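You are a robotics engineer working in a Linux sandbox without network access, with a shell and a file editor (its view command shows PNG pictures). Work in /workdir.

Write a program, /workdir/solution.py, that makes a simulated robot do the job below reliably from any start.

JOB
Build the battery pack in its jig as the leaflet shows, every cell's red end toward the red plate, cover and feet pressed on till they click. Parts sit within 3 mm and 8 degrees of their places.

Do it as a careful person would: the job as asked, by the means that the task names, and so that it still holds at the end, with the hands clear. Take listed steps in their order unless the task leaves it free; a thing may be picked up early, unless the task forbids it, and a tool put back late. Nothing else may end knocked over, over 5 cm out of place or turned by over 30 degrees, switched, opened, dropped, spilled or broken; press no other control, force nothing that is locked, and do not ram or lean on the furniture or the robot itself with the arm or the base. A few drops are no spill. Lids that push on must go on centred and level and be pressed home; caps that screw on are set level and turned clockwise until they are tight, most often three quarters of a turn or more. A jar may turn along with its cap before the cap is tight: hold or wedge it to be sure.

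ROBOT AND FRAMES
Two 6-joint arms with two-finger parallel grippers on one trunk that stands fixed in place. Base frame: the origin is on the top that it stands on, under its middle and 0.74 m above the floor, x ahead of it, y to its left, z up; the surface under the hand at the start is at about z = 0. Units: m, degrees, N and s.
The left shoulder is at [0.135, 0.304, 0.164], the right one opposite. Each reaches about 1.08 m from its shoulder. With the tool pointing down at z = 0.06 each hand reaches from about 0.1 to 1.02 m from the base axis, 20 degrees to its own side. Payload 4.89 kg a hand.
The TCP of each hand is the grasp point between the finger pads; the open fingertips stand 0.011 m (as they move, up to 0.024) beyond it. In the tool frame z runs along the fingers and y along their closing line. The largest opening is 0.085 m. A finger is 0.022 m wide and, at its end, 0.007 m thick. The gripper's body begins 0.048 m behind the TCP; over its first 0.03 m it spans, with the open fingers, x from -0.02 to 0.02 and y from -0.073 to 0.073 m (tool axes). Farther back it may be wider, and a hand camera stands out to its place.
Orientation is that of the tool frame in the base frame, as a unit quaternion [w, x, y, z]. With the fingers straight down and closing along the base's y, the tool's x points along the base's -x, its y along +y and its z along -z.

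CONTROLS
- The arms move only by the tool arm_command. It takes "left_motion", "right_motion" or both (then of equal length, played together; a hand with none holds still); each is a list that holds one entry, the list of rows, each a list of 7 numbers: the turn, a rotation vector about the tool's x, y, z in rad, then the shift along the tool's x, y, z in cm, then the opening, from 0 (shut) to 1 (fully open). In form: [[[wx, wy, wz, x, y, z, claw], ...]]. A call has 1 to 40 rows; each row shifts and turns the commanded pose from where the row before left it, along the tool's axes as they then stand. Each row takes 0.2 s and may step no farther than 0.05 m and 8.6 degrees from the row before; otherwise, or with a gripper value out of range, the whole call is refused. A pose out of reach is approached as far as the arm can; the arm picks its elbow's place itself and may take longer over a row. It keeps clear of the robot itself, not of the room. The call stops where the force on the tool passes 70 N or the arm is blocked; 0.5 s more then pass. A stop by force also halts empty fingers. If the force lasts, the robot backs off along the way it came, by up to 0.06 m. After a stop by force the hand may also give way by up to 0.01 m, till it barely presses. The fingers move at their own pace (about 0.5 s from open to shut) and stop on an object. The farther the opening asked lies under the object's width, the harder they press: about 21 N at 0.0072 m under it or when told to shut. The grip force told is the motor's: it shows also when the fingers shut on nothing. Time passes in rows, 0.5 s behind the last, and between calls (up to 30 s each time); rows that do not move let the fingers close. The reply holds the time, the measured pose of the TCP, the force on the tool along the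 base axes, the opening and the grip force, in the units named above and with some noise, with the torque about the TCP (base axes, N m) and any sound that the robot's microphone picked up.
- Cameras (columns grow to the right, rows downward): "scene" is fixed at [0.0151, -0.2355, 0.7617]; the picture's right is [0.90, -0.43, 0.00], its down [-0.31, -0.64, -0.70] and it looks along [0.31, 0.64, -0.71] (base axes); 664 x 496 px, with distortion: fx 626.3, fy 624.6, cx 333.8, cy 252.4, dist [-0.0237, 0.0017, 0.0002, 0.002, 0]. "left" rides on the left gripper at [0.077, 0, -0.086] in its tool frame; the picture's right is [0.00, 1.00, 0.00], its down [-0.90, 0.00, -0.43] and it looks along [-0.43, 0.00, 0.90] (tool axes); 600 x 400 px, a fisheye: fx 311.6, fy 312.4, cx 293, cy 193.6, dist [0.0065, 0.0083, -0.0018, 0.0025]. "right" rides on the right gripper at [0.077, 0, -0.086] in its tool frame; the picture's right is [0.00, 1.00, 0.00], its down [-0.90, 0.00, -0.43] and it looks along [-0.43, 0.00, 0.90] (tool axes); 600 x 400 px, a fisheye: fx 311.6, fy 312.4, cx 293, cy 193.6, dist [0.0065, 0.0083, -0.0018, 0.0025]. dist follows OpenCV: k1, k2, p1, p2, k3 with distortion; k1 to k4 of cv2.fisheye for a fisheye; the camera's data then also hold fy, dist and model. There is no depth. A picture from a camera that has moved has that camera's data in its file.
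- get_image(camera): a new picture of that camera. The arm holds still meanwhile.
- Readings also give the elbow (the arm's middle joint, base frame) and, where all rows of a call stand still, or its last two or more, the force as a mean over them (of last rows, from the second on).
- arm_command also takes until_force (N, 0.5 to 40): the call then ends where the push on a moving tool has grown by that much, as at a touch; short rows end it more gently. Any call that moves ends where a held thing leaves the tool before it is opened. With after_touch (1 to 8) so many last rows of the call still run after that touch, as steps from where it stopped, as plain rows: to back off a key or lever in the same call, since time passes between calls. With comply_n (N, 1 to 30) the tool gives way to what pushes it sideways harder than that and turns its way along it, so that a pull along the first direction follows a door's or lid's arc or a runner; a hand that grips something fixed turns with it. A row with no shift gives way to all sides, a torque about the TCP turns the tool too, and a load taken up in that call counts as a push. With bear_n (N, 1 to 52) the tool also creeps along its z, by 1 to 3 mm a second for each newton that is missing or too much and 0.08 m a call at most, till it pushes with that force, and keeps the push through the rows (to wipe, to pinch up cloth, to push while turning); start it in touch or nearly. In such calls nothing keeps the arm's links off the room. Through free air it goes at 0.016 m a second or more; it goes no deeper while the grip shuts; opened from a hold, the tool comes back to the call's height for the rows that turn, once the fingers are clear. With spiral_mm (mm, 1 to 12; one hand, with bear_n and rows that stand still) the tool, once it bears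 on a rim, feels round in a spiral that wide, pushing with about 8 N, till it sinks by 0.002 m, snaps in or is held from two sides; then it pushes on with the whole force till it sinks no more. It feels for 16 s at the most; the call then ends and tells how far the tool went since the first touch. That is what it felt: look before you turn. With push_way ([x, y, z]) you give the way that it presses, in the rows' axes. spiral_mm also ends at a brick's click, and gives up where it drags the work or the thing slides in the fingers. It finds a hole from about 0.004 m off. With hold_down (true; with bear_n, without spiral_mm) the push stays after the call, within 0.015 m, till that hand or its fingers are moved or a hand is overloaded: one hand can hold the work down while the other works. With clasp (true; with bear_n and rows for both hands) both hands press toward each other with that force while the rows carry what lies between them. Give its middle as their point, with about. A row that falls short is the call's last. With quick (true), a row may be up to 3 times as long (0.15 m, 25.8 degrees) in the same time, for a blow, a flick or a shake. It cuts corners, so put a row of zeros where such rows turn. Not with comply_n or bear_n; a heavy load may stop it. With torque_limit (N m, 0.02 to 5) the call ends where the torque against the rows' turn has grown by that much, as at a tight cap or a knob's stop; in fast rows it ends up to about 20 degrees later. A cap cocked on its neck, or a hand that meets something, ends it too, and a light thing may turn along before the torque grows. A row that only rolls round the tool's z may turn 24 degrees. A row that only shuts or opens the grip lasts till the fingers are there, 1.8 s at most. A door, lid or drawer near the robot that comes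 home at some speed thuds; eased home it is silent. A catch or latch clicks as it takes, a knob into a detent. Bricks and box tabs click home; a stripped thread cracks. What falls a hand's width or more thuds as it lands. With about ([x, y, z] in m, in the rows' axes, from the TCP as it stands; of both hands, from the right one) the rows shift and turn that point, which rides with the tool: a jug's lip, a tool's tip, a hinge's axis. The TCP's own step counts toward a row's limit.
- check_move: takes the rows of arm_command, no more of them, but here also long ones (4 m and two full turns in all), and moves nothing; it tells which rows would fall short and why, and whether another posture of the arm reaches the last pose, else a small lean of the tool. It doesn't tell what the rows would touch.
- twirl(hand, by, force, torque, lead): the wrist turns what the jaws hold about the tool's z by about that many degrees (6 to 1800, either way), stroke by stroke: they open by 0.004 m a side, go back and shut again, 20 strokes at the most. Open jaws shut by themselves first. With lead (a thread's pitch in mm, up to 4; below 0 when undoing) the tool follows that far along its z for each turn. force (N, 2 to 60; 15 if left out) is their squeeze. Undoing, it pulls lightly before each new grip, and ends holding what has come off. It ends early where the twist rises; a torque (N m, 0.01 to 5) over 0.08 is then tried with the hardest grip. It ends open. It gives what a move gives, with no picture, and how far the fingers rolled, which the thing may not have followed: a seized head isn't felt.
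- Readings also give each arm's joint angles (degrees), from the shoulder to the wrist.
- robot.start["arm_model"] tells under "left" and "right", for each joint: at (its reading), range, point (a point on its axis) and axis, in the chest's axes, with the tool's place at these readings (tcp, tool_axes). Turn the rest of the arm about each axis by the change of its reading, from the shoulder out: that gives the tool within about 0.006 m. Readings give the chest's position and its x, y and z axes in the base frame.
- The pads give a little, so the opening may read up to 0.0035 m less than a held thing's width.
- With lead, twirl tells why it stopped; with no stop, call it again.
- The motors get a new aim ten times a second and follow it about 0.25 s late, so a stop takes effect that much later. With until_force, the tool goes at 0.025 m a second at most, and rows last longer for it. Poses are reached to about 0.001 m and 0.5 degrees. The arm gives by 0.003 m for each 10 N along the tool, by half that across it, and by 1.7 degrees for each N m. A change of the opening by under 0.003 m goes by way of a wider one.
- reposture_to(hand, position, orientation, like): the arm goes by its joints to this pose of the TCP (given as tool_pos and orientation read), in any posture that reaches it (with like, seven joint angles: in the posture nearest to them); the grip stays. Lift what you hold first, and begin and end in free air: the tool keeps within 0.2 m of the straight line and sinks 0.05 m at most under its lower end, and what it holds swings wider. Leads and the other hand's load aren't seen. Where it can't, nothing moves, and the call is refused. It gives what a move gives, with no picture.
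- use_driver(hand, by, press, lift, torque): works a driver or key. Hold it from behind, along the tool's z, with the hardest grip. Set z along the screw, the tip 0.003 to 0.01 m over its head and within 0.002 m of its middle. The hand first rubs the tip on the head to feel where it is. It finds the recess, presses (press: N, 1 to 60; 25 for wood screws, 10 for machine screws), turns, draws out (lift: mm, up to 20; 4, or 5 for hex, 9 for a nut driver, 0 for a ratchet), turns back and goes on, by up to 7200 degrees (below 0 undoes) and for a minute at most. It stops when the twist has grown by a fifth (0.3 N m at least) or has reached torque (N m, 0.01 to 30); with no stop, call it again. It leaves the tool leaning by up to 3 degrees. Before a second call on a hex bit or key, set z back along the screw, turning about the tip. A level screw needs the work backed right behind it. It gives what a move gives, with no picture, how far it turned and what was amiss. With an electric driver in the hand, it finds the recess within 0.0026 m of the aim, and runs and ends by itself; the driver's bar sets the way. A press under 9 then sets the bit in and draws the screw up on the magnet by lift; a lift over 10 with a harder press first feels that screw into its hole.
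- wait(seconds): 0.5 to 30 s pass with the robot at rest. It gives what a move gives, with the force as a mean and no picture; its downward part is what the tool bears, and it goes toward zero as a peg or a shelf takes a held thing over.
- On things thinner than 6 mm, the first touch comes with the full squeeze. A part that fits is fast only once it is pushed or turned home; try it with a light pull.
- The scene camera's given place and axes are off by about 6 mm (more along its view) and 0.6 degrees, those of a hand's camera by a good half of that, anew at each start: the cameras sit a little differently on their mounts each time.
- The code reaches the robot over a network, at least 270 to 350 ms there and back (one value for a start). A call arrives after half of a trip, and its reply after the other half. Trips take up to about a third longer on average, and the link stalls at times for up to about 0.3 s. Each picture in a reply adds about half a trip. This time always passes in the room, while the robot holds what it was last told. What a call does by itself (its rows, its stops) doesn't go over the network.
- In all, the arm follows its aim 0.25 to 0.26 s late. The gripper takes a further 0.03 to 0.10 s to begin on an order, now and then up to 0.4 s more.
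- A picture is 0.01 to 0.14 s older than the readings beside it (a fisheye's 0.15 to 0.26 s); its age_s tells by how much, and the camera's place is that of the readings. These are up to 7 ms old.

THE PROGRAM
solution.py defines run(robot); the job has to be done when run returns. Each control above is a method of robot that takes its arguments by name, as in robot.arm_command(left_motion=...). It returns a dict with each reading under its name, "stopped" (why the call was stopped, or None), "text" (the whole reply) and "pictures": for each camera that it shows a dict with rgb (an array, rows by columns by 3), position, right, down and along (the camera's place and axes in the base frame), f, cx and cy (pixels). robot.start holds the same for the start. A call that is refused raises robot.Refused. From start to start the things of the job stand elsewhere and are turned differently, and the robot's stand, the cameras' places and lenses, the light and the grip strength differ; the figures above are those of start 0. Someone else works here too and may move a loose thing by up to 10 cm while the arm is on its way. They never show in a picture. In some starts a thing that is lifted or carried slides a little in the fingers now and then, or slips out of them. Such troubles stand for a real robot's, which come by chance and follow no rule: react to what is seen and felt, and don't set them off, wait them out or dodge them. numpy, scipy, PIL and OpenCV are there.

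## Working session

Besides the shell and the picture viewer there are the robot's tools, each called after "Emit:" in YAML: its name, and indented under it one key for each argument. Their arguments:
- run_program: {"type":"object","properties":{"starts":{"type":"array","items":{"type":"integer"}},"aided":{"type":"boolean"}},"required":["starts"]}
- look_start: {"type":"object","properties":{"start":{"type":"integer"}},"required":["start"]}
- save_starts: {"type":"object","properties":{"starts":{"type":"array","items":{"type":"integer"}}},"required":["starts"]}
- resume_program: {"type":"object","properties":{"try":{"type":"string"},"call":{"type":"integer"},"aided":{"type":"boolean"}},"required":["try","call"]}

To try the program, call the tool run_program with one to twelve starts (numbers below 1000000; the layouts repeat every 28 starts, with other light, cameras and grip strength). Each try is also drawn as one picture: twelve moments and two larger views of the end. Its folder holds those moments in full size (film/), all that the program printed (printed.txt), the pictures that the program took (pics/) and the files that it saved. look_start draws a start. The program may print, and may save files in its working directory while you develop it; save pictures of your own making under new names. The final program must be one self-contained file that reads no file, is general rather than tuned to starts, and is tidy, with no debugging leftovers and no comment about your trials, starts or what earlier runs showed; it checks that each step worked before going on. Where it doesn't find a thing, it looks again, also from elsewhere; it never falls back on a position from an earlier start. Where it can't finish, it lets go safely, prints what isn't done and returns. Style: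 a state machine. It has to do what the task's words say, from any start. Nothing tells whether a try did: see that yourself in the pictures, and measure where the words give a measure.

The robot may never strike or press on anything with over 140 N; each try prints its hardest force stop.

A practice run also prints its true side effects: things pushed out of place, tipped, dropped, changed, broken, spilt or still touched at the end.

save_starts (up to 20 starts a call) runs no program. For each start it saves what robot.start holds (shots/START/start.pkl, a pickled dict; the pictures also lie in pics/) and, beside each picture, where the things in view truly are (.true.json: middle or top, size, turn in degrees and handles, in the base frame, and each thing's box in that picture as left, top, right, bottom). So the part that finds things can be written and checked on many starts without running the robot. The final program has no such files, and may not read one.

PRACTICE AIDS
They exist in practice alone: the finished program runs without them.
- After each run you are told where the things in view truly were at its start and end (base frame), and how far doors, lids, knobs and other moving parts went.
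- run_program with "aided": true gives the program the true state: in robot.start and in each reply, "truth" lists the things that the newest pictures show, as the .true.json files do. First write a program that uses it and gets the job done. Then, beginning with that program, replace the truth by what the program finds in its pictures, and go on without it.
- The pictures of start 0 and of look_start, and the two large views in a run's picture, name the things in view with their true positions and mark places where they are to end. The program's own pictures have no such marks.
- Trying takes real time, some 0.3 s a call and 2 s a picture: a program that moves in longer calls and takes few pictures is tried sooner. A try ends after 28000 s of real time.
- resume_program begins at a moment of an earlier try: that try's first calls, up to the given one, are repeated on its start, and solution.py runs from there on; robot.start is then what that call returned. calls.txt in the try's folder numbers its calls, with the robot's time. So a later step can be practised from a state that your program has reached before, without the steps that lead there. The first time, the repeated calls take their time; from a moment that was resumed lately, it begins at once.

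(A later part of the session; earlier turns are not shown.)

```bash
cd /workdir; cat src/c_vision.py src/d_parts.py
```

```text
# ---------------------------------------------------------------- pictures

# Log ratios of red and of blue to green, relative to the bench.
HUES = {'red': (1.05, -0.08), 'orange': (0.6, -0.6), 'yellow': (0.23, -1.04), 'green': (-0.35, -0.32),
        'teal': (-0.71, -0.11), 'blue': (-0.27, 0.55)}
# The mix of red, green and blue that steps up by about one at the edge of each colour.
MIXES = {'red': (1.6, -1.6, 0), 'yellow': (0.6, 0.6, -1.2), 'green': (-4, 8, -4), 'teal': (-2, 2, 0),
         'blue': (-1.3, -1, 2.3), 'white': (0.7, 0.7, 0.7), 'black': (-0.6, -0.6, -0.6)}


class Camera:
    """What is learnt about a camera: its colour of the bench, how it sits on its mount, and the
    correction (stand) that makes the readings of its arm agree with those of the other."""

    def __init__(self, data):
        self.grey = np.median(data['rgb'].reshape(-1, 3), 0).astype(np.float32) + 4
        self.mount, self.stand = np.eye(4), np.eye(4)


class Picture:
    """A fisheye picture with its camera's pose; blind is what stands in the way."""

    def __init__(self, data, camera, blind):
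        self.data, self.camera, self.blind = data, camera, blind
        self.rgb = data['rgb'].astype(np.float32) + 4
        u, _, vt = np.linalg.svd(np.column_stack([data['right'], data['down'], data['along']]))
        self.given = shift(data['position'])
        self.given[:3, :3] = u @ vt

    @property
    def pose(self):
        return self.camera.stand @ self.given @ self.camera.mount

    @property
    def eye(self):
        return self.pose[:3, 3]

    def pixel_size(self, point):
        return norm(point - self.eye) / self.data['f']

    def pixels(self, points):
        local, lens = carry(inverse(self.pose), points), self.data
        radius = norm(local[..., :2]) + 1e-12
        angle = np.arctan2(radius, local[..., 2])
        scale = angle * np.polyval([*lens['dist'][::-1], 1], angle ** 2) / radius
        return local[..., :2] * scale[..., None] * (lens['f'], lens['fy']) + (lens['cx'], lens['cy'])

    def frames(self, points):
        size = np.array(self.rgb.shape[1::-1])
        pixels = self.pixels(points)
        return ((pixels > 3) & (pixels < size - 4)).all(-1) & (norm(pixels - size / 2) < 0.56 * size[0])

    def shows(self, points):
        return self.frames(points) & ~self.blind.grown(1.5 * MM).hide(self.eye, points)

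    def colours(self, points):
        """The colours at a table (rows by columns) of points."""
        pixels = self.pixels(points).astype(np.float32)
        rgb = cv2.remap(self.rgb, pixels, None, cv2.INTER_CUBIC, borderMode=cv2.BORDER_REPLICATE)
        return rgb.clip(1) / self.camera.grey

    def worth(self, points):
        """How much the picture tells about each of a table of points: more from near, nothing where hidden."""
        few = points[::6, ::6]
        worth = self.shows(few) * (0.2 / norm(few - self.eye)) ** 4
        return cv2.resize(cv2.erode(np.float32(worth), None), points.shape[1::-1])


def likeness(rgb, colour):
    """From 0 to 1, how much the colours look like the named one."""
    light = rgb.mean(-1)
    ratios = np.log(rgb[..., ::2] / rgb[..., 1:2])
    if colour in HUES:
        hue = np.array(HUES[colour])
        strength = ratios @ hue / dot(hue, hue)
        astray = np.arccos(np.clip(unit(ratios) @ unit(hue), -1, 1))
        return np.clip(strength / 0.8, 0, 1) * np.clip(2 - astray / 0.3, 0, 1) * (light > 0.15)
    plain = np.clip(2 - norm(ratios) / 0.22, 0, 1)
    return plain * np.clip((light - 1.0) / 0.45 if colour == 'white' else (0.8 - light) / 0.4, 0, 1)


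def bareness(rgb):
    """From 0 to 1, how much the colours look like the bare bench."""
    light, ratios = rgb.mean(-1), np.log(rgb[..., ::2] / rgb[..., 1:2])
    return np.clip(2 - norm(ratios) / 0.05, 0, 1) * (0.6 < light) * (light < 1.3)


def mosaic(pictures, points, measure):
    """A measure of the colours at a table of points, averaged over the pictures, and their summed worth."""
    total, worths = 0, 1e-6
    for picture in pictures:
        worth = picture.worth(points)
        total, worths = total + worth * measure(picture.colours(points)), worths + worth
    return np.float32(total / worths), worths


def sheet(frame, x_span, y_span, height, step):
    """A table of points on a level plane of the frame."""
    x, y = np.meshgrid(np.arange(*x_span, step), np.arange(*y_span, step), indexing='ij')
    return carry(frame, np.stack([x, y, np.full_like(x, height)], -1))


class Patch:
    """A piece of a part that has one colour: a box, an upright disc, a sleeve round the part's y, or whichever
    broad face of a box is in sight. A window is the opposite of a face: an opening in that colour."""

    def __init__(self, colour, span, shape='box'):
        self.colour, self.shape, self.box = colour, shape, Boxes.spanning(span)
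        self.centre, self.half = self.box.poses[0, :3, 3], self.box.halves[0]
        self.mix = np.array(MIXES[colour]) * (-1 if shape == 'window' else 1)

    def likeness(self, rgb):
        return 1 - likeness(rgb, self.colour) if self.shape == 'window' else likeness(rgb, self.colour)

    def border(self, eye):
        """The corners, in order, of the patch as seen from a point of the part's frame."""
        sight = unit(eye - self.centre)
        if self.shape == 'sleeve':
            angles = np.arctan2(sight[2], sight[0]) + np.linspace(-1.5, 1.5, 13)
            ring = [(np.cos(a), end, np.sin(a)) for end in (-1, 1) for a in angles[::end]]
            return self.centre + ring * self.half
        shape = Boxes.SIGNS
        if self.shape in ('face', 'window'):
            shape = shape[4:] if sight[0] > 0 else shape[:4]
        if self.shape == 'disc':
            shape = np.array([(np.cos(a), np.sin(a), end) for end in (-1, 1) for a in np.arange(0, 6.2, 0.196)])
        rays = self.centre + shape * self.half - eye
        flat = rays @ np.linalg.svd(sight[None])[2][1:].T / (rays @ sight)[:, None]
        return eye + rays[cv2.convexHull(np.float32(flat * 1000), returnPoints=False)[:, 0]]

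    def outline(self, pose, eye):
        """Points along the border, and the outward direction at each."""
        ring = carry(pose, self.border(carry(inverse(pose), eye)))
        points, outward = [], []
        for a, b in zip(ring, np.roll(ring, -1, 0)):
            normal = np.cross(a - eye, b - eye)
            steps = int(np.clip(round(norm(normal) / norm(a - eye) / (1.2 * MM)), 1, 24))
            points += [a + (b - a) * (i + 1) / (steps + 1) for i in range(steps)]
            outward += [unit(normal) * np.sign(normal @ (a - ring.mean(0)))] * steps
        return np.array(points), np.array(outward)


def edge_profiles(kind, pose, picture, offsets, blind):
    """For each outline point of the part: how it moves with the pose, how strong an edge lies at each
    offset across the outline (none where it is out of sight), and whether it is in sight."""
    blur = 0.7 * picture.pixel_size(pose[:3, 3]) / (offsets[1] - offsets[0])
    patches = kind.figure(pose, picture.eye)
    for patch in patches:
        points, outward = patch.outline(pose, picture.eye)
        for other in patches:
            if other is not patch and (other.colour, other.shape) == (patch.colour, patch.shape):
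                free = ~other.box.at(pose).hide(picture.eye, 2 * (points + outward * MM) - picture.eye)
                points, outward = points[free], outward[free]
        if not len(points):
            continue
        seen = picture.shows(points - outward * MM) & picture.shows(points + outward * MM)
        if blind is not None:
            seen &= ~blind.hide(picture.eye, points - outward * 0.5 * MM)
        profile = picture.colours(points[:, None] + outward[:, None] * offsets[:, None]) @ patch.mix
        drop = -gaussian_filter1d(profile, blur, order=1, mode='nearest') * blur * 4.5
        strengths = np.clip(drop / np.maximum(drop.max(1, keepdims=True), 0.45), 0, 1) * seen[:, None]
        yield np.hstack([outward, np.cross(points - pose[:3, 3], outward)]), strengths, seen


@dataclass
class Match:
    """A fitted pose, the share of the outline in sight, and the share of that, and of its ends, that was found."""
    pose: np.ndarray
    seen: float = 0
    found: float = 0
    ends: float = 0


def fit(kind, start, pictures, spread, blind=None):
    """Moves the part's model onto the edges in the pictures.

    The columns of spread are the ways that the part may be off, one standard deviation each.
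    """
    pose, total = start, np.zeros(spread.shape[1])
    pixel = min(picture.pixel_size(pose[:3, 3]) for picture in pictures)
    slack = 2 * np.hypot(norm(spread[:3]).max(), norm(spread[3:]).max() * kind.half.max())
    random = np.random.default_rng(0)
    for coarse in (True, False, False):
        reach = 4 * pixel + coarse * min(slack, 0.015)
        offsets = np.arange(-reach, reach, pixel / 4)
        profiles = [profile for picture in pictures for profile in edge_profiles(kind, pose, picture, offsets, blind)]
        motions, strengths, seen = map(np.concatenate, zip(*profiles))
        if seen.sum() < 10:
            return Match(start)
        at_ends = abs(motions[seen, :3] @ pose[:3, 1]) > 0.8
        motions, strengths, step = motions[seen] @ spread, strengths[seen], 0 * total
        if coarse:
            scatter = np.eye(len(step))
            for blur in (10, 7, 5, 4, 3, 2):
                trials = random.multivariate_normal(step, scatter, 500)
                blurred = gaussian_filter1d(strengths, blur) * (1 + blur / 4)
                worth = strength_at(blurred, offsets, trials @ motions.T).mean(-1) - 0.003 * dot(trials, trials)
                best = trials[np.argsort(-worth)[:40]]
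                step, scatter = best[:10].mean(0), np.cov(best.T) + 1e-3 * np.eye(len(step))
        for _ in range(6):
            expected = motions @ step
            near = strengths * np.exp(-((offsets - expected[:, None]) / (2.5 * pixel)) ** 2)
            peaks = np.clip(near - 0.7 * near.max(1, keepdims=True), 0, None) * strengths + 1e-9
            edges = peaks @ offsets / peaks.sum(1)
            weights = near.max(1) ** 2 / (1 + ((edges - expected) / pixel) ** 2) / pixel ** 2
            step = np.linalg.solve(motions.T * weights @ motions + np.eye(len(step)),
                                   motions.T * weights @ edges - total)
        total = total + step
        pose = nudge(start, spread @ total)
    found = strength_at(strengths, offsets, motions @ step)
    return Match(pose, seen.mean(), found.mean(), found[at_ends].mean() if at_ends.any() else 1)


def tint(kind, pose, picture):
    """From 0 to 1, how well the part's first two patches have their colours, just inside their borders."""
    shares = []
    for patch in kind.figure(pose, picture.eye)[:2]:
        points, outward = patch.outline(pose, picture.eye)
        inset = min(0.8 * patch.half[patch.half > 0].min(), 3 * MM)
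        points = points - outward * inset
        if inset > MM:
            shares += list(patch.likeness(picture.colours(points[None]))[0, picture.shows(points)])
    return np.mean(shares) if shares else 0.0


def strength_at(strengths, offsets, where):
    index = np.rint((where - offsets[0]) / (offsets[1] - offsets[0])).astype(int)
    return strengths[np.arange(len(strengths)), index.clip(0, len(offsets) - 1)]


def looseness(frame, millimetres, degrees):
    """The spread of a pose along and about the axes of a frame."""
    spread = np.kron(np.eye(2), frame[:3, :3]) * np.r_[np.array(millimetres) * MM, np.radians(degrees)]
    return spread[:, norm(spread.T) > 0]


# ---------------------------------------------------------------- the kit
# The jig's frame lies on the bench under the middle of the shell: x toward the channel at the back,
# y toward the black plate. A part's frame lies in its middle, with y along it and z up.

UPRIGHT, ON_SIDE, INVERTED = turn(Y, (0,)), turn(Y, (90, -90)), turn(Y, (180,))
ALONG, ACROSS = (0, 180), (90, 270)
LEANS = tuple(range(-40, 41, 5))
STEEP_LEANS = tuple(range(-50, 51, 10))
SLANTS = (*range(-55, -20, 5), *range(25, 60, 5))


@dataclass(eq=False)
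class Pinch:
    """A family of grasps. The fingers close along the part's y turned by an azimuth and lean about that line.

    They come from the top or, for a part that has fallen, from other faces. They reach down by depth and open
    by gap on either hand of middle; offsets shift them along their width, and corner shifts them as they lean.
    """
    azimuths: tuple
    width: float
    depth: float
    leans: tuple = LEANS
    gap: float = 5
    offsets: tuple = (0,)
    corner: float = 0
    cost: float = 0
    faces: np.ndarray = None
    middle: tuple = (0, 0, 0)

    @property
    def opening(self):
        return (self.width + 2 * self.gap) * MM

    def grips(self, half):
        """The tool's poses in the part's frame, and a cost for each."""
        azimuth, lean, offset = np.array(list(product(self.azimuths, self.leans, self.offsets)), float).T
        sides, rise = (UPRIGHT, 4) if self.faces is None else (self.faces, 11 - self.corner)
        top = abs(sides[0, :3, 2]) @ half
        height = top - (self.depth - rise * abs(np.sin(np.radians(lean)))) * MM
        aside = -self.corner * MM * np.clip(lean / 20, -1, 1)
        tips = shift(height[:, None] * Z + offset[:, None] * MM * turn(Z, azimuth % 180)[:, :3, 0])
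        tips = tips @ turn(Z, azimuth) @ turn(Y, lean) @ shift(aside[:, None] * X)
        tools = np.concatenate(sides[:, None] @ tips @ DOWN @ shift(-fingertip(self.width * MM) * Z))
        return shift(np.array(self.middle) * MM) @ tools, np.tile(self.cost + (lean / 20) ** 2 + abs(offset) / 10, len(sides))


@dataclass(eq=False)
class Kind:
    """A sort of part. It shows patches as it stands and flank as it lies, and is spotted by the first of them.

    It stands so high over the bench as delivered, and may be let go from so high over its seat (drop).
    slack is the error that its seat forgives, in millimetres along and degrees about its axes.
    Where its outline is the same upside down, its colour changes only at the telltale points.
    It is pressed at the first of its thumbs and, if need be, at the others. A round or hollow part is solid only
    in its core. Fallen, it is looked for level and with its ends tipped by each of tips.
    """
    name: str
    size: tuple
    patches: list
    pinches: list
    symmetries: np.ndarray
    stands: float
    drop: float
    slack: tuple
    flank: list = ()
    telltale: list = ()
    knobs: tuple = ()
    thumbs: tuple = ((0, 0, 1), (0, -0.55, 1), (0, 0.55, 1))
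    core: tuple = None
    tips: tuple = ()
    snaps: bool = False
    least_score: float = 0.5

    def __post_init__(self):
        self.half = np.array(self.size) * MM / 2
        span = np.outer(self.size, (-0.5, 0.5)).ravel()
        self.box, self.solid = Boxes.spanning(span, *self.knobs), Boxes.spanning(self.core or span)
        self.swing = np.clip(200 / self.size[1], 1.2, 4)
        self.sliding = looseness(np.eye(4), (1.5, 1.5, 0), (0, 0, self.swing))
        sides = ON_SIDE[:0 if not self.flank else 1 if len(self.symmetries) > 1 else 2]
        self.rests = np.concatenate([turn(X, (0, *self.tips)), sides])

    def figure(self, pose, eye):
        sight = abs(carry(inverse(pose), eye))
        return self.flank if self.flank and pose[2, 2] < 0.7 and sight[0] > 0.25 * sight[2] else self.patches

    def underside(self, pose):
        """The height of the part's lowest corner."""
        return self.box.at(pose).corners()[..., 2].min(-1)


def plate(colour):
    frame = [(-1.95, 1.95, -20, 20, 3, 8.3), (-1.95, 1.95, -20, -17.3, -7, 8.3), (-1.95, 1.95, 17.3, 20, -7, 8.3)]
    return Kind(f'{colour} plate', (5.3, 40, 18.5), [Patch(colour, span) for span in frame],
                [Pinch(ACROSS, 5.3, 9, gap=6, offsets=(0, -5, 5)), Pinch(ALONG, 40, 8, gap=3.5, cost=4),
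                 Pinch(ALONG, 40, 7.2, SLANTS, 2.5, corner=-6, cost=6),
                 Pinch(ALONG, 40, 5, STEEP_LEANS, 4, faces=ON_SIDE),
                 Pinch(ACROSS, 18.5, 5, STEEP_LEANS, 3.5, (0, -8, 8, -14, 14), corner=11, cost=2, faces=ON_SIDE),
                 Pinch(ACROSS, 18.5, 3.5, STEEP_LEANS, 2, (0, -8, 8, -14, 14), corner=11, cost=12, faces=ON_SIDE),
                 Pinch(ALONG, 40, 3.5, STEEP_LEANS, 2, (0, -4, 4), corner=11, cost=12, faces=ON_SIDE)],
                turn(Z, ALONG), stands=4, drop=8, slack=(0.5, 0.5, 1, 1, 1, 0.7),
                flank=[Patch(colour, (-2.2, 2.2, -17.3, 17.3, -1.9, 4.1), 'window'),
                       Patch(colour, (-0.9, 0.9, -19.8, 19.8, -9.2, 9.2))])


PLATES = {colour: plate(colour) for colour in ('black', 'red', 'yellow', 'blue')}
FUSE = Kind('fuse', (4.2, 24, 17.6), [Patch('white', (-2.05, 2.05, -12.05, 12.05, 8.5, 8.5))],
            [Pinch(ACROSS, 4.2, 8.5, gap=6), Pinch(ACROSS, 4.2, 6, gap=6, cost=3),
             Pinch(ALONG, 24, 5, gap=4, offsets=(0, -7, 7), corner=4, cost=9),
             Pinch(ALONG, 24, 4, STEEP_LEANS, 4, (0, -4, 4), corner=11, faces=ON_SIDE),
             Pinch(ALONG, 24, 4, (0,), 4, (-12, 12), faces=ON_SIDE),
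             Pinch(ACROSS, 17.6, 4, STEEP_LEANS, 3.5, (0, -6, 6), corner=11, cost=2, faces=ON_SIDE)],
            turn(Z, ALONG), stands=4, drop=9, slack=(0.5, 0.6, 1, 1, 1, 1), least_score=0.6,
            flank=[Patch('white', (-2.05, 2.05, -12.05, 12.05, -8.8, 8.8), 'face')],
            telltale=list(product((2,), (-10.3, -9.3, 9.3, 10.3), (-6.8, -5.5, -4.2))))
BOARD = Kind('board', (4, 130, 16.5),
             [Patch('white', (-2.15, 2.15, 19.7, 49.6, 14, 14)), Patch('green', (-0.6, 0.6, -65, 65, -4, 8.25))],
             [Pinch(ACROSS, 4, 8.5, gap=6, offsets=(-16, -22)),
              Pinch(ACROSS, 16.5, 4, LEANS[::2], 4, (6, -4, -20, -48), faces=ON_SIDE),
              Pinch(ALONG, 30, 4, SLANTS, 4, corner=11, cost=3, faces=ON_SIDE, middle=(0, 34.65, 12.5))],
             UPRIGHT, stands=4, drop=9, slack=(0.5, 0.5, 1, 0.6, 1, 0.3), knobs=((-2.2, 2.2, 19.7, 49.6, 8, 15),),
             thumbs=((0, -0.3, 1), (0, -0.75, 1), (0, 0.53, 1.8)),
             flank=[Patch('white', (-2, 2, 19.7, 49.6, 8.3, 14.2)), Patch('green', (-0.6, 0.6, -65, 65, -8.2, 8.2))])
CELL = Kind('cell', (18.4, 65, 18.4),
            [Patch('teal', (-8.9, 8.9, -22.1, 32.6, -8.9, 8.9), 'sleeve'),
             Patch('red', (-8.9, 8.9, -31.4, -22.1, -8.9, 8.9), 'sleeve')],
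            [Pinch(ALONG, 65, 7, LEANS[2:-2], corner=4), Pinch(ALONG, 65, 12, SLANTS, corner=4, cost=4),
             *(Pinch(ACROSS, 18.4, depth, LEANS[2:-2], 3, (0, -10, 10, -20, 20), cost=20 - depth) for depth in (12, 7)),
             Pinch(ACROSS, 18.4, 12, SLANTS, 3, (0, -15, 15), cost=13)],
            UPRIGHT, stands=4, drop=12, slack=(0.8, 0.25, 1, 1, 2, 0.7),
            core=(-6.4, 6.4, -32.5, 32.5, -6.4, 6.4), tips=(-30, 30))
COVER = Kind('cover', (59, 236, 13.6),
             [Patch('white', (-23.3, 11, -75.3, 55, 6.2, 6.2)), Patch('black', (18.35, 24.35, 53.8, 85.8, 6.2, 6.2)),
              Patch('white', (15.25, 27.45, 50.65, 88.95, 6.2, 6.2))],
             [Pinch(ACROSS, 59, 10, LEANS[3:-3], gap, (0, -15, 15, -30, 30), cost=6 - gap) for gap in (6, 2.5)],
             UPRIGHT, stands=0, drop=0, slack=(0.5, 0.5, 1, 0.5, 1, 0.25), snaps=True,
             core=(-29.5, 29.5, -118, 118, 2.5, 6.8))
FOOT = Kind('foot', (13, 13, 11), [Patch('black', (-6.35, 6.35, -6.35, 6.35, -5.5, 3.6), 'disc')],
            [Pinch(tuple(range(0, 360, 20)), 13, 6.5, LEANS[::2], corner=7),
             Pinch(ALONG, 13, 12.5, STEEP_LEANS, 4, corner=5, faces=ON_SIDE),
             Pinch(ALONG, 13, 9.5, STEEP_LEANS, 4, corner=5, faces=INVERTED)],
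            turn(Z, range(0, 360, 40)), stands=0, drop=1, slack=(0.5, 0.5, 1, 2, 2, 5), snaps=True,
            flank=[Patch('black', (-6.3, 6.3, -6.3, 6.3, -5.2, 5.2), 'disc')],
            telltale=list(product((0,), (-5.9, -5.4, 5.4, 5.9), (4.4, 4.9))), thumbs=((0, 0, 1),),
            core=(-4.5, 4.5, -4.5, 4.5, -5.5, 5.5), least_score=0.6)

FLOOR, LEDGE, LIP = 8.5, 16.3, 21
ROWS, BAYS = (7.3, -14.3), (72.8, 0, -72.8)
MARKS = [(np.array([row, bay + along, FLOOR]) * MM, along < 0) for row in ROWS for bay in BAYS for along in (-25.4, 25.4)]
JIG_PLATE = Boxes.spanning((-41, 41, -133, 133, 0, 6))
SHELL = JIG_PLATE + Boxes.spanning((-36, 36, -129, -100, 0, 12), (-36, 36, 100, 129, 0, 12), (-29.5, 29.5, -118, 118, 0, LEDGE),
                                   (-26.3, -24, -115, 115, 0, LIP), (24, 26.3, -115, 115, 0, LIP),
                                   (-26.3, 26.3, -115, -112.5, 0, LIP), (-26.3, 26.3, 112.5, 115, 0, LIP),
                                   (-4.5, -2.5, -106, 106, 0, 17.5), (17, 18.7, -113, 113, 0, 18.5))
# Round the jig: the bench's top, the stretches of it where parts lie and where cells may roll, the wall and the leaflet.
TOP = Boxes.spanning((-900, 900, -900, 900, -100, -1))
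BENCH = (-0.2, 0.35), (-0.205, 0.333)
WHOLE_BENCH = (-0.34, 0.35), (-0.36, 0.333)
ROOM = (Boxes.spanning((-900, 900, 331, 600, -100, 1500))
        + Boxes.spanning((0, 100, -900, 272, 0, 283)).at(shift([0.288, 0, 0]) @ turn(Y, 19.3)))


@dataclass(eq=False)
class Part:
    kind: Kind
    pose: np.ndarray
    fallen: bool = False

    @property
    def box(self):
        return self.kind.box.at(self.pose)

    @property
    def core(self):
        return self.kind.solid.at(self.pose)

    def apart(self, other):
        return norm(self.pose[:3, 3] - other.pose[:3, 3])


@dataclass(eq=False)
class Seat:
    """Where a part belongs, in the jig's frame; rim is the height at which it begins to be guided."""
    name: str
    kind: Kind
    pose: np.ndarray
    rim: float
    part: Part = None
    presses: int = 0


def seats():
    """The places in the leaflet's order."""
    def seat(name, kind, x, y, rim, yaw=0, floor=FLOOR):
        return Seat(name, kind, shift([x * MM, y * MM, floor * MM + kind.half[2]]) @ turn(Z, yaw), rim * MM)

    slots = {'black': 109.2, 'red': -109.2, 'yellow': -36.4, 'blue': 36.4}
    places = [seat(f'{colour} plate', PLATES[colour], -3.5, y, LIP, yaw=90) for colour, y in slots.items()]
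    places += [seat('board', BOARD, 21.3, 34.45, LIP), seat('fuse', FUSE, 21.3, -68.65, LIP)]
    places += [seat(f'{name} cell {i + 1}', CELL, row, bay, 27)
               for name, row in zip(('back', 'front'), ROWS) for i, bay in enumerate(BAYS)]
    places += [seat('cover', COVER, 0, 0, 32, floor=LEDGE)]
    top = LEDGE + COVER.size[2]
    return places + [seat(f'foot {i + 1}', FOOT, -7.65, y, top + 3, floor=top) for i, y in enumerate((98, -98))]


# ---------------------------------------------------------------- finding things


def spot_jig(picture):
    """The jig's rough pose in a wide picture, and how well the picture agrees."""
    step, reach = 2 * MM, 0.14
    x, y = abs(sheet(np.eye(4), (-reach, reach + 1e-6), (-reach, reach + 1e-6), 0, step)[..., :2] / MM).transpose(2, 0, 1)
    shell = (x < 30) & (y < 118)
    brackets = (x < 36) & (y < 125) & (x > 14) & (y > 102) & ~shell
    plate = (x < 41) & (y < 133) & ~shell & ~brackets
    points = sheet(np.eye(4), (-0.1, 0.8), (-0.5, 1.0), 0.012, step)
    rgb, shown = picture.colours(points), picture.frames(points)
    orange, black = (np.float32(likeness(rgb, colour) * shown) for colour in ('orange', 'black'))
    best = (0.0, np.eye(4))
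    for yaw in range(-90, 90, 2):
        spin = cv2.getRotationMatrix2D(((len(x) - 1) / 2,) * 2, yaw, 1)
        corners, body = (cv2.warpAffine(np.float32(mask), spin, x.shape)
                         for mask in (brackets / brackets.sum(), shell / shell.sum() - plate / plate.sum()))
        score = np.sqrt(cv2.filter2D(orange, -1, corners).clip(0) * cv2.filter2D(black, -1, body).clip(0))
        place = points[np.unravel_index(score.argmax(), score.shape)] * (1, 1, 0)
        best = max(best, (float(score.max()), shift(place) @ turn(Z, yaw)), key=lambda found: found[0])
    return best[1], best[0]


def find_marks(picture, jig, reach):
    """The plus and minus marks on the shell's floor: (mark, pixel) for each that is clearly seen."""
    step, found = 0.2 * MM, []
    x, y = abs(np.mgrid[-30:31, -30:31] * step)
    minus = (x < MM) & (y < 4.5 * MM)
    for mark, is_plus in MARKS:
        centre = carry(jig, mark)
        slant = carry(inverse(jig), picture.eye) - mark
        behind_rib = slant[1] * (1 if is_plus else -1) < -0.5 * slant[2]
        if behind_rib or not picture.shows(carry(jig, mark + Boxes.SIGNS * (5 * MM, 5 * MM, 0))).all():
            continue
        extent = (30 + round(reach / step)) * step
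        points = sheet(jig @ shift(mark), (-extent, extent + 1e-6), (-extent, extent + 1e-6), 0, step)
        paint = np.float32(picture.colours(points) @ ((1, -0.5, -0.5) if is_plus else (0, 0.5, 0.5)))
        shape = cv2.GaussianBlur(np.float32(minus | minus.T if is_plus else minus), (0, 0),
                                 0.7 * picture.pixel_size(centre) / step)
        match = cv2.matchTemplate(paint, shape, cv2.TM_CCOEFF_NORMED)
        i, j = np.unravel_index(match.argmax(), match.shape)
        if match[i, j] > 0.8 and 0 < min(i, j) and max(i, j) < len(match) - 1:
            fine = [(a - c) / (2 * (a - 2 * b + c)) for a, b, c in (match[i - 1:i + 2, j], match[i, j - 1:j + 2])]
            found.append((mark, picture.pixels(points[i + 30, j + 30] + jig[:3, :2] @ fine * step)))
    return found


def adjust(jig, pictures, reach, cameras=()):
    """Fits the jig's pose, and the mounts of the given cameras, to the marks in the pictures.

    Returns the pose, the number of marks found and their median miss in pixels.
    """
    sightings = [(picture, *map(np.array, zip(*marks))) for picture in pictures
                 if (marks := find_marks(picture, jig, reach))]
    if not sightings:
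        return jig, 0, np.inf
    mounts = [camera.mount for camera in cameras]
    scale = np.r_[[reach] * 2, 0.02, np.tile([4 * MM] * 3 + [0.008] * 3, len(cameras))]

    def placed(guess):
        guess = guess * scale
        for camera, mount, step in zip(cameras, mounts, guess[3:].reshape(-1, 6)):
            camera.mount = mount @ twist(step)
        return nudge(jig, [guess[0], guess[1], 0, 0, 0, guess[2]])

    def misses(guess):
        pose = placed(guess)
        return np.concatenate([(picture.pixels(carry(pose, marks)) - pixels).ravel()
                               for picture, marks, pixels in sightings] + [0.2 * guess])

    best = least_squares(misses, 0 * scale, loss='soft_l1', f_scale=0.3).x
    errors = misses(best)[:-len(best)]
    return placed(best), len(errors) // 2, float(np.median(abs(errors)))


def spot(kind, rest, supports, pictures, jig, stretch, taken, most):
    """Rough poses, the likeliest first, of a part that lies as rest on a support of one of the heights.

    Places within the boxes that are taken are passed over.
    """
    key = kind.figure(rest, Z)[0]
    half = (abs(rest[:3, :3]) @ key.half)[:2]
    step = np.clip(half.min() / 2, MM, 2.5 * MM)
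    reach = int(norm(half) / step) + 4
    around = np.mgrid[-reach:reach + 1, -reach:reach + 1].transpose(1, 2, 0) * step
    yaws, stencils = np.arange(0, 180, 2 * kind.swing), []
    for spin in turn(Z, yaws):
        beyond = (abs(around @ spin[:2, :2]) - half).max(-1) / step
        inside, ring = np.clip(0.5 - beyond, 0, 1), np.clip(1.5 - abs(beyond - 1.5), 0, 1)
        stencils.append(np.float32(inside / inside.sum() - ring / ring.sum()))
    found = []
    for support in supports:
        height = support * MM - kind.underside(rest) + carry(rest, key.centre)[2]
        points = sheet(jig, *stretch, height, step)
        shares, worth = mosaic(pictures, points, key.likeness)
        scores = np.array([cv2.filter2D(shares, -1, stencil) for stencil in stencils])
        best = scores.max(0) * (cv2.blur(np.float32(worth > 0.05), stencils[0].shape) > 0.85)
        peaks = (best == cv2.dilate(best, np.ones((7, 7)))) & (best > 0.15)
        for i, j in np.argwhere(peaks[1:-1, 1:-1]) + 1:
            if taken.distance(points[i, j]) > 0.6 * kind.half.min() - 2.5 * MM:
                found.append((best[i, j], points[i, j], yaws[scores[:, i, j].argmax()]))
    places = []
    for _, point, yaw in sorted(found, key=lambda peak: -peak[0]):
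        if len(places) < most and all(norm((point - other)[:2]) > 7 * MM for other, _ in places):
            places.append((point, yaw))
    level = shift(-jig[:3, 3]) @ jig
    turns = ALONG if half.max() > 1.5 * half.min() else (0,) if rest[2, 2] > 0.5 else (0, 45, 90, 135)
    return [shift(point) @ level @ turn(Z, yaw + about) @ rest @ shift(-key.centre) for point, yaw in places for about in turns]


def right_way_up(kind, pose, pictures):
    """The pose of a part on its side, or that pose end for end, whichever its telltale points speak for."""
    def change(way, picture):
        points = np.array(kind.telltale) * MM * (np.sign(carry(inverse(way), picture.eye)[0]), 1, 1)
        telling, plain = np.log(picture.colours(carry(way, [points, points * (1, 0.4, 1)])))
        return abs(telling - plain).mean()

    return max(pose, pose @ turn(X, 180), key=lambda way: sum(change(way, picture) for picture in pictures))
```

```bash
cd /workdir; cat src/e_planner.py src/f_bench.py
```

```text
# ---------------------------------------------------------------- planning

HOVER = 0.04
LONGEST_DROP = 8
# Where the arms must not go: too far back, too far to the right, and into the robot's pedestal and mast.
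BOUNDS = Boxes.spanning((-900, -450, -1500, 1500, -100, 1500), (-900, 1500, -1500, -750, -100, 1500),
                        (-150, 65, -60, 60, -100, 130), (-150, 25, -25, 25, 0, 900))


def crowding(room):
    """The cost of having little room left."""
    return np.where(room > -0.003, (np.clip(0.025 - room, 0, None) / 0.01) ** 2, np.inf)


def cheapest(costs, most):
    """The indices of so many of the lowest finite costs."""
    order = np.argsort(costs, None)[:most]
    return zip(*np.unravel_index(order[np.isfinite(costs.ravel()[order])], costs.shape))


@dataclass
class Hold:
    """How an arm holds a part: grip is the tool's pose in the part's frame. It is let go by drop over target."""
    arm: Arm
    pinch: Pinch
    grip: np.ndarray
    cost: float
    target: np.ndarray = None
    drop: float = 0

    def hand(self):
        """The room that the hand takes, in the part's frame, as it comes, shuts, opens and goes."""
        opened = hand_boxes(self.pinch.opening)
        return (opened + opened.at(shift(-0.015 * Z)) + hand_boxes(self.pinch.width * MM)).at(self.grip)


class Planner:
    """Keeps the arms clear of each other, of themselves, of the wall and of the leaflet."""

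    def __init__(self, arms):
        self.arms, self.mishaps = arms, {arm: [] for arm in arms}
        self.clear_height = 0.045
        leftmost = max(np.max(arm.linkage.links(arm.joints, WIDEST), (0, 1))[1] for arm in arms)
        self.room = BOUNDS + Boxes.spanning((-900, 900, leftmost / MM + 80, 1500, -100, 1500),
                                            (520, 900, -900, 900, -100, 270))

    def furnish(self, jig):
        self.room = BOUNDS + ROOM.at(jig)

    def other(self, arm):
        return self.arms[1 - self.arms.index(arm)]

    def margin(self, arm, joints, opening, their_joints=None, hands_meet=False):
        """The least room left anywhere, in metres. The other arm is parked unless its joints are given."""
        linkage, guards, other = arm.linkage, Linkage.GUARDS, self.other(arm)
        spare = linkage.travel_left(joints)
        valid = spare > -0.02
        a, b = linkage.links(joints[valid], opening)
        i, j = Linkage.OWN_PAIRS
        own = capsule_gaps((a[:, i], b[:, i], guards[i]), (a[:, j], b[:, j], guards[j])).min(-1)
        theirs = np.broadcast_to(PARKED[other.side] if their_joints is None else their_joints, joints.shape)
        between = capsule_gaps((a[:, :, None], b[:, :, None], guards[:, None]),
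                               (*other.linkage.links(theirs[valid][:, None], other.opening), guards))
        between[:, Linkage.HAND:, Linkage.HAND:] += hands_meet
        points = a[:, :, None] + (b - a)[:, :, None] * np.linspace(0, 1, 4)[:, None]
        room = (self.room.distance(points).min(-1) - Linkage.RADII).min(-1) - 0.004
        heights = points[..., 2].min(-1) - Linkage.RADII
        bench = np.minimum(heights[:, Linkage.SHOULDER:Linkage.HAND].min(-1) - 0.03,
                           heights[:, Linkage.HAND:Linkage.FINGERS].min(-1) - 0.012)
        spare[valid] = np.min([spare[valid], own, between.min((-1, -2)), room, bench], 0)
        return np.nan_to_num(spare, nan=-1)

    def awkwardness(self, arm, stages, opening, steepest=56):
        """The cost of each tool pose of stages[0], which is reached by way of the other stages."""
        tools = stages[0]
        slant = np.degrees(np.arccos(np.clip(-tools[..., 2, 2], -1, 1)))
        costs, fine = np.full(slant.shape, np.inf), slant < steepest
        room = self.margin(arm, arm.linkage.joints(np.stack(stages)[:, fine]), opening).min(0)
        costs[fine] = (slant[fine] / 30) ** 2 + crowding(room)
        for mishap in self.mishaps[arm]:
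            apart = np.hypot(norm((tools - mishap)[..., :3, 3]) / 0.015, norm(norm((tools - mishap)[..., :3, :3])) / 0.6)
            costs += np.where(apart < 0.15, np.inf, 6 * np.exp(-apart ** 2))
        return costs

    def lifted(self, arm, tools, height, opening):
        """The tools so much higher: straight up or, where that is cramped, back along the fingers."""
        up = raised(tools, height)
        back = tools @ shift(height / np.minimum(tools[..., 2, 2:3], -0.5) * Z)
        rooms = [self.margin(arm, arm.linkage.joints(poses), opening) for poses in (up, back)]
        return np.where((rooms[0] < np.minimum(rooms[1] - MM, 12 * MM))[:, None, None], back, up)

    # -- ways through the air

    def routes(self, arm, goal):
        """Free ways to the goal joints, the shortest first, each as tool poses a row apart."""
        start, other = arm.linkage.joints(arm.aim), self.other(arm)
        start = arm.joints if np.isnan(start).any() else start
        opening = max(arm.opening, arm.width)
        body = hand_boxes(opening)
        corners = (body if arm.load is None else body + arm.load).corners()
        solid = self.room if other.load is None else self.room + other.load.at(other.pose)

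        def rooms(joints):
            tools = arm.linkage.tool(joints)
            points = corners @ np.swapaxes(tools[:, :3, :3], 1, 2) + tools[:, None, :3, 3]
            return np.stack([self.margin(arm, joints, opening, other.joints),
                             points[..., 2].min(-1) - self.clear_height + 0.014, solid.distance(points).min(-1)], -1)

        ends = np.array([start, goal])
        allowed = rooms(ends) - 0.003

        def free(a, b):
            joints = np.linspace(a, b, int(abs(b - a).max() / 3) + 3)
            away = abs(joints[:, None] - ends).max(-1)[..., None] * 0.0003
            return (rooms(joints) >= np.minimum((allowed + away).min(1), 0.012)).all()

        for stops in self.detours(arm, start, goal):
            stops = [start, *stops, goal]
            if all(free(a, b) for a, b in zip(stops, stops[1:])):
                yield [pose for a, b in zip(stops, stops[1:]) for pose in self.steps(arm, a, b)]

    def detours(self, arm, start, goal):
        """Lists of joint poses to pass on the way, the shortest first."""
        yield []
        linkage, random = arm.linkage, np.random.default_rng(0)
        ends = linkage.tool(np.array([start, goal]))
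        for height in (0.03, 0.08, 0.15):
            above = linkage.joints(raised(ends, height))
            if not np.isnan(above).any():
                yield list(above)
        blend = random.uniform(0, 1, (600, 2, 6))
        stops = start + (goal - start) * np.sort(blend, 1)
        stops += random.normal(size=blend.shape) * (12, 12, 18, 15, 12, 10) * random.uniform(0.2, 2, (600, 1, 1))
        stops[::2, 1] = stops[::2, 0]
        stops = stops[(self.margin(arm, stops, WIDEST, self.other(arm).joints) > 0.012).all(-1)]
        length = norm(stops[:, 0] - start) + norm(stops[:, 1] - stops[:, 0]) + norm(goal - stops[:, 1])
        yield from stops[np.argsort(length)[:120]]

    @staticmethod
    def steps(arm, start, goal):
        for rows in count(1):
            poses = arm.linkage.tool(np.linspace(start, goal, rows + 1))
            moves = untwist(inverse(poses[:-1]) @ poses[1:])
            if norm(moves[:, :3]).max() < 0.04 and norm(moves[:, 3:]).max() < np.radians(7.5):
                return list(poses[1:])

    # -- poses to look and to press from

    def viewpoints(self, arm, target, distance, unlike):
        """Tool poses that put the target before the camera, from other sides than the pictures in unlike."""
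        yaw, pitch, roll = np.array(list(product(range(0, 360, 15), (-25, -12, 0, 12, 25), (-25, -12, 0, 12, 25)))).T
        poses = shift(target) @ turn(Z, yaw) @ turn(Y, -pitch) @ turn(X, roll) @ DOWN
        sight = np.array([-np.sin(0.3), 0, np.cos(0.3)])
        poses = poses @ shift(-sight * distance - CAMERA)
        joints, sights = arm.linkage.joints(poses), poses[:, :3, :3] @ sight
        fine = self.margin(arm, joints, WIDEST) > 0.015
        fine &= hand_boxes(WIDEST).at(poses).corners()[..., 2].min(-1) > self.clear_height
        costs = np.degrees(np.arccos(-sights[:, 2])) / 10 + abs(joints - arm.joints).max(-1) / 60
        for picture in unlike:
            costs += 4 * (poses[:, :3, 1] @ picture.pose[:3, 0] > 0.4)
            costs += 3 * np.exp(-(norm(sights - unit(target - picture.eye)) / 0.3) ** 2)
        return [poses[index] for index in cheapest(np.where(fine, costs, np.inf), 4)]

    def touches(self, arm, point, things):
        """Tool poses that rest the shut fingertips on the point, the handiest first."""
        yaw, lean = np.array(list(product(range(0, 360, 15), range(-40, 41, 10)))).T
        poses = shift(point) @ turn(Z, yaw) @ turn(Y, lean) @ shift(-0.011 * np.sign(lean)[:, None] * X)
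        poses = poses @ DOWN @ shift(-fingertip(0) * Z)
        costs = self.awkwardness(arm, [poses, raised(poses, 0.025)], 0) + (lean / 17) ** 2
        costs += abs(arm.linkage.joints(poses) - arm.joints).max(-1) / 60
        fine = hand_boxes(0).at(poses).gap(things) > 0.7 * MM
        return [poses[index] for index in cheapest(np.where(fine, costs, np.inf), 4)]

    # -- ways to hold a part

    def picks(self, arm, pinch, part, things):
        """The pinch's grips, and what it costs to take the part up with each."""
        grips, costs = pinch.grips(part.kind.half)
        if pinch.faces is not None and (part.pose @ pinch.faces)[:, 2, 2].max() < 0.7:
            return grips[:0], costs[:0]
        tools = part.pose @ grips
        lifted = self.lifted(arm, tools, max(self.clear_height - part.kind.underside(part.pose), 0.02), pinch.opening)
        costs = costs + self.awkwardness(arm, [tools, tools @ shift(-HOVER * Z), lifted], pinch.opening)
        grips, costs, tools = (values[np.isfinite(costs)] for values in (grips, costs, tools))
        fine = hand_boxes(pinch.opening).at(tools).gap(things) > MM
        return grips[fine], costs[fine]

    def placings(self, arm, pinch, grips, costs, part, targets, things, most_drop):
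        """Holds, with these grips, that put the part on one of the targets and touch no things."""
        tools = targets[:, None] @ grips
        lifted = raised(tools, self.clear_height - part.kind.underside(targets)[:, None])
        costs = costs + self.awkwardness(arm, [tools, lifted], pinch.opening)
        costs += np.nan_to_num(abs(arm.linkage.joints(tools) - arm.linkage.joints(part.pose @ grips)).max(-1)) / 300
        hand = hand_boxes((pinch.width + 4) * MM) + hand_boxes(pinch.width * MM)
        drops = np.arange(0, most_drop + 0.1, 0.5) * MM
        for t, g in cheapest(costs, 40):
            fits = hand.at(raised(tools[t, g], drops)).gap(things) > 0.7 * MM
            if fits.any():
                drop = drops[fits.argmax()]
                yield Hold(arm, pinch, grips[g], costs[t, g] + drop / (4 * MM), targets[t], drop)

    def carries(self, part, targets, things, most_drop):
        """The holds with which one arm takes the part to one of the targets, best first."""
        holds = []
        for pinch, arm in product(part.kind.pinches, self.arms):
            if all(hold.cost > pinch.cost for hold in holds):
                holds += self.placings(arm, pinch, *self.picks(arm, pinch, part, things), part, targets, things, most_drop)
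        return sorted(holds, key=lambda hold: hold.cost)

    def handy(self, kind, places):
        """Those of the places in which the part stands upright, or lies so that an arm could stand it up."""
        fine = places[:, 2, 2] > 0.5
        for pinch, arm in product([pinch for pinch in kind.pinches if pinch.faces is ON_SIDE], self.arms):
            grips = pinch.grips(kind.half)[0]
            tools = places[~fine, None] @ grips[grips[:, 2, 2] < -0.6]
            fine[~fine] = np.isfinite(self.awkwardness(arm, [tools, tools @ shift(-HOVER * Z)], pinch.opening)).any(-1)
        return places[fine]

    def relay(self, part, targets, things):
        """Two holds, if there are any: one takes the part up and hands it to the other, which puts it on a target."""
        kind, pairs = part.kind, []
        for giver, taker in (self.arms, self.arms[::-1]):
            gives = [Hold(giver, pinch, grip, cost) for pinch in kind.pinches
                     for grip, cost in zip(*self.picks(giver, pinch, part, things))]
            takes = [hold for pinch in kind.pinches if pinch.faces is None for hold in
                     self.placings(taker, pinch, *pinch.grips(kind.half), part, targets, things, kind.drop)]
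            pairs += product(*(sorted(holds, key=lambda hold: hold.cost)[:30] for holds in (gives, takes)))
        pairs.sort(key=lambda pair: pair[0].cost + pair[1].cost)
        for give, take in islice((pair for pair in pairs if pair[0].hand().gap(pair[1].hand()) > 1.5 * MM), 8):
            give.target = self.meeting(part, give, take)
            if give.target is not None:
                return [give, take]
        return []

    def meeting(self, part, give, take):
        """A pose of the part, low over the bench, at which both arms can hold it."""
        middle = Rotation.align_vectors(Z[None], -(give.grip + take.grip)[None, :3, 2])[0].as_rotvec()
        draws = np.random.default_rng(0).uniform((0.25, 0, 0.06, 0, -12, -12), (0.45, 0.35, 0.1, 360, 12, 12), (1000, 6))
        poses = shift(draws[:, :3]) @ turn(Z, draws[:, 3]) @ turn(X, draws[:, 4]) @ turn(Y, draws[:, 5])
        poses = poses @ twist(np.r_[0, 0, 0, middle])
        giving, taking, coming = (hold.arm.linkage.joints(poses @ hold.grip @ shift(-back * Z))
                                  for hold, back in ((give, 0), (take, 0), (take, 1.5 * HOVER)))
        room = np.min([self.margin(give.arm, giving, give.pinch.opening, taking, hands_meet=True),
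                       self.margin(take.arm, taking, take.pinch.opening, giving, hands_meet=True),
                       self.margin(take.arm, coming, take.pinch.opening, giving)], 0)
        costs = crowding(room - 0.01) + norm(draws[:, :3] - part.pose[:3, 3]) / 0.1 + draws[:, 2] / 0.03
        costs += self.awkwardness(give.arm, [poses @ give.grip], give.pinch.opening, 65)
        costs += self.awkwardness(take.arm, [poses @ take.grip], take.pinch.opening, 65)
        costs[part.kind.underside(poses) < self.clear_height] = np.inf
        return next((poses[index] for index in cheapest(costs, 1)), None)


# ---------------------------------------------------------------- what is on the bench

# The kinds that are hardest to mistake come first, so that their places are ruled out for the others.
KINDS = (CELL, COVER, PLATES['red'], PLATES['yellow'], PLATES['blue'], BOARD, FUSE, PLATES['black'], FOOT)
# The heights, in millimetres, at which a fallen part is looked for.
SUPPORTS = (0, 4, 8, 12, 16, 21, 26, 30)


def levelled(pose):
    """The pose turned, by as little as it takes, until one of its axes is upright."""
    axis = max((*pose[:3, :3].T, *-pose[:3, :3].T), key=lambda axis: axis[2])
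    return nudge(pose, np.r_[0, 0, 0, unit(np.cross(axis, Z)) * np.arccos(min(axis[2], 1))])


class Bench:
    """The jig, the loose parts and the seats, as far as they have been seen.

    upset holds the kinds of which one may have fallen; hints are places that need another look;
    phantoms are finds that did not hold up, and count against the next find in the same place.
    """
    CELL_SIZE = 4 * MM

    def __init__(self):
        self.jig, self.bare = None, 0
        self.parts, self.hints, self.phantoms, self.upset = [], [], [], set()
        self.seats = seats()

    def loose(self, kind):
        return [part for part in self.parts if part.kind is kind]

    def missing(self, kind):
        return max(sum(seat.kind is kind and seat.part is None for seat in self.seats) - len(self.loose(kind)), 0)

    def targets(self, kind):
        """The poses in which a part would fill the next seat of its kind."""
        return next(self.jig @ seat.pose @ kind.symmetries for seat in self.seats if seat.kind is kind and seat.part is None)

    def neighbours(self, part):
        """The loose parts that may be in the way of the fingers, the nearest first."""
        gaps = {other: other.box.gap(part.box) for other in self.parts if other is not part}
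        return [other for other in sorted(gaps, key=gaps.get) if gaps[other] < 0.025]

    def stretch(self, *kinds):
        """Where to look for parts of these kinds."""
        return WHOLE_BENCH if CELL in kinds and CELL in self.upset else BENCH

    def forget(self, part):
        self.parts = [other for other in self.parts if other is not part]
        self.upset.add(part.kind)

    def fill(self, seat, part):
        self.forget(part)
        seat.part = Part(seat.kind, self.jig @ seat.pose)
        self.upset, self.phantoms = set(filter(self.missing, self.upset)), []

    def others(self, but):
        """The parts, loose or seated, but one."""
        return [part for part in self.parts + [seat.part for seat in self.seats if seat.part] if part is not but]

    def things(self, but=None, fixed=TOP + SHELL):
        """Boxes round everything that the fingers must not touch."""
        return sum((part.box for part in self.others(but)), fixed.at(self.jig))

    def occupant(self, seat):
        """A loose part that has come to lie in or just over the seat."""
        for part in self.loose(seat.kind):
            for pose in self.jig @ seat.pose @ seat.kind.symmetries:
                off = difference(part.pose, pose)
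                if norm(off[:2]) < 4 * MM and off[2] < 10 * MM and norm(off[3:]) < np.radians(22):
                    return part
        return None

    def clearings(self, part):
        """Poses in which the part would rest on the bare bench with room all round, upright or on its side."""
        points = sheet(self.jig, *BENCH, 0, self.CELL_SIZE)
        room = cv2.distanceTransform(np.pad(np.uint8(self.bare > 0.5), 1), cv2.DIST_L2, 3)[1:-1, 1:-1] * self.CELL_SIZE
        room = np.minimum(room, self.things(part, ROOM + SHELL).distance(points))
        places, start = [], part.pose[:3, 3]
        for point in sorted(points[room > part.kind.half.max() + 0.018], key=lambda point: norm(point - start)):
            if all(norm(point - place) > 0.035 + 0.2 * norm(point - start) for place in places):
                places.append(point)
        lying = shift(-start) @ levelled(part.pose)
        rests = [UPRIGHT[0], *(ON_SIDE if lying[2, 2] < -0.5 else [lying] if lying[2, 2] < 0.5 else [])]
        return [np.array([shift(place - part.kind.underside(rest) * Z) @ turn(Z, yaw) @ rest
                          for place in places for yaw in range(0, 360, 30)]).reshape(-1, 4, 4) for rest in rests]

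    def measure(self, part, pictures):
        """Fits the part to the pictures that show it best. From 0 to 1, how well they agree; None if too few do."""
        kind, blind = part.kind, self.things(but=part)
        key = kind.figure(part.pose, part.pose[:3, 3] + Z)[0].box.at(part.pose).corners()
        views = [picture for picture in pictures if picture.shows(key).mean() > 0.7]
        views = sorted(views, key=lambda picture: picture.pixel_size(part.pose[:3, 3]))[:4]
        if len(views) < 2:
            return None
        if part.fallen:
            levers = np.sqrt(dot(kind.half, kind.half) - kind.half ** 2)
            match = fit(kind, part.pose, views, looseness(part.pose, (2, 2, 2), np.degrees(3 * MM / levers)), blind)
            level = levelled(match.pose)
            support = min((0, kind.stands * MM), key=lambda height: abs(height - kind.underside(level)))
            if abs(support - kind.underside(level)) < 2.5 * MM:
                lying = fit(kind, raised(level, support - kind.underside(level)), views, kind.sliding, blind)
                match = lying if lying.found > match.found - 0.06 else match
        else:
            match = fit(kind, part.pose, views, kind.sliding, blind)
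        part.pose = match.pose
        if kind.telltale and abs(part.pose[2, 2]) < 0.5:
            part.pose = right_way_up(kind, part.pose, views)
        return min(match.found, 1.7 * match.ends) * np.median([tint(kind, part.pose, view) for view in views])

    def looks_seated(self, seat, part, pictures):
        """Whether the part shows in its seat. The black plate only shows if it has toppled, by its bright window."""
        kind, pose = seat.kind, self.jig @ seat.pose
        if kind is PLATES['black']:
            points = sheet(pose, (-9 * MM, 5 * MM), (-16 * MM, 16 * MM), 7 * MM, MM)
            note('  blackness', mosaic(pictures, points, kind.patches[0].likeness)[0].mean())
            return mosaic(pictures, points, kind.patches[0].likeness)[0].mean() > 0.65
        match = fit(kind, pose, pictures, looseness(pose, (1, 1, 1), (2, 2, 2)), self.things(but=part))
        note('  seated', (difference(match.pose, pose) * 1000).round(1), round(match.seen, 2), round(match.found, 2))
        return match.found > 0.68 and match.seen > 0.3 and norm(difference(match.pose, pose)[:3]) < 2.5 * MM

    def possible(self, part):
        """Whether the part would lie clear of the jig and of the known parts or, if it fell, at most rest on them."""
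        if part.fallen:
            return part.core.gap(sum((other.core for other in self.others(part)), (TOP + JIG_PLATE).at(self.jig))) > -2.5 * MM
        return part.box.gap(self.things(part, SHELL)) > 2 * MM

    def candidates(self, kind, pictures):
        for rest, fallen in [(UPRIGHT[0], False)] + [(rest, True) for rest in kind.rests if kind in self.upset]:
            key = kind.figure(rest, Z)[0]
            like_shell = key.colour == 'black' and key.shape != 'window'
            taken = self.things(fixed=ROOM + (SHELL if like_shell else JIG_PLATE))
            supports = SUPPORTS if fallen else [kind.stands]
            most = sum(seat.kind is kind for seat in self.seats) + 4
            for pose in spot(kind, rest, supports, pictures, self.jig, self.stretch(kind), taken, most):
                yield Part(kind, pose, fallen)
                if kind in self.upset and not fallen:
                    yield Part(kind, pose, fallen=True)

    def survey(self, pictures, caution):
        """Follows or forgets the loose parts that the pictures contradict, and adds the missing ones that they show.

        A part that may have fallen has to score higher by caution.
        """
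        self.hints = []
        share, worth = mosaic(pictures, sheet(self.jig, *BENCH, 0, self.CELL_SIZE), bareness)
        self.bare = np.where(worth > 0.05, share, self.bare)
        for part in list(self.parts):
            before, score = Part(part.kind, part.pose), self.measure(part, pictures)
            if score is None or score < 0.75 or part.apart(before) < 2.5 * MM:
                part.pose = before.pose
            if score is not None and score < 0.3:
                self.forget(part)
        for kind in filter(self.missing, KINDS):
            scores = {part: self.credit(part, pictures) for part in self.candidates(kind, pictures)}
            best = max(filter(self.possible, scores), key=scores.get, default=None)
            if best and kind in PLATES.values() and abs(best.pose[2, 2]) < 0.7:
                window = shift(kind.flank[0].centre)
                twin = Part(kind, best.pose @ window @ turn(X, 180) @ inverse(window), fallen=True)
                scores[twin] = self.credit(twin, pictures)
            if kind in self.upset: note('   cand', kind.name, [(round(s, 2), (p.pose[:3, 3] * 1000).round().astype(int).tolist(), round(float(p.pose[2, 2]), 1), int(self.possible(p))) for p, s in sorted(scores.items(), key=lambda x: -x[1])[:3]])
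            for part in sorted(scores, key=lambda part: -scores[part]):
                if self.missing(kind) and self.possible(part):
                    if scores[part] > kind.least_score + caution * (kind in self.upset):
                        self.parts.append(part)
                    elif scores[part] > 0.35:
                        self.hints.append(part.pose[:3, 3])

    def credit(self, part, pictures):
        """How far a find is to be believed; one that too few pictures show is just worth another look."""
        score = self.measure(part, pictures)
        doubts = sum(phantom.kind is part.kind and phantom.apart(part) < 8 * MM for phantom in self.phantoms)
        return 0.4 if score is None else float(score) - 0.03 * part.fallen - 0.08 * doubts
```

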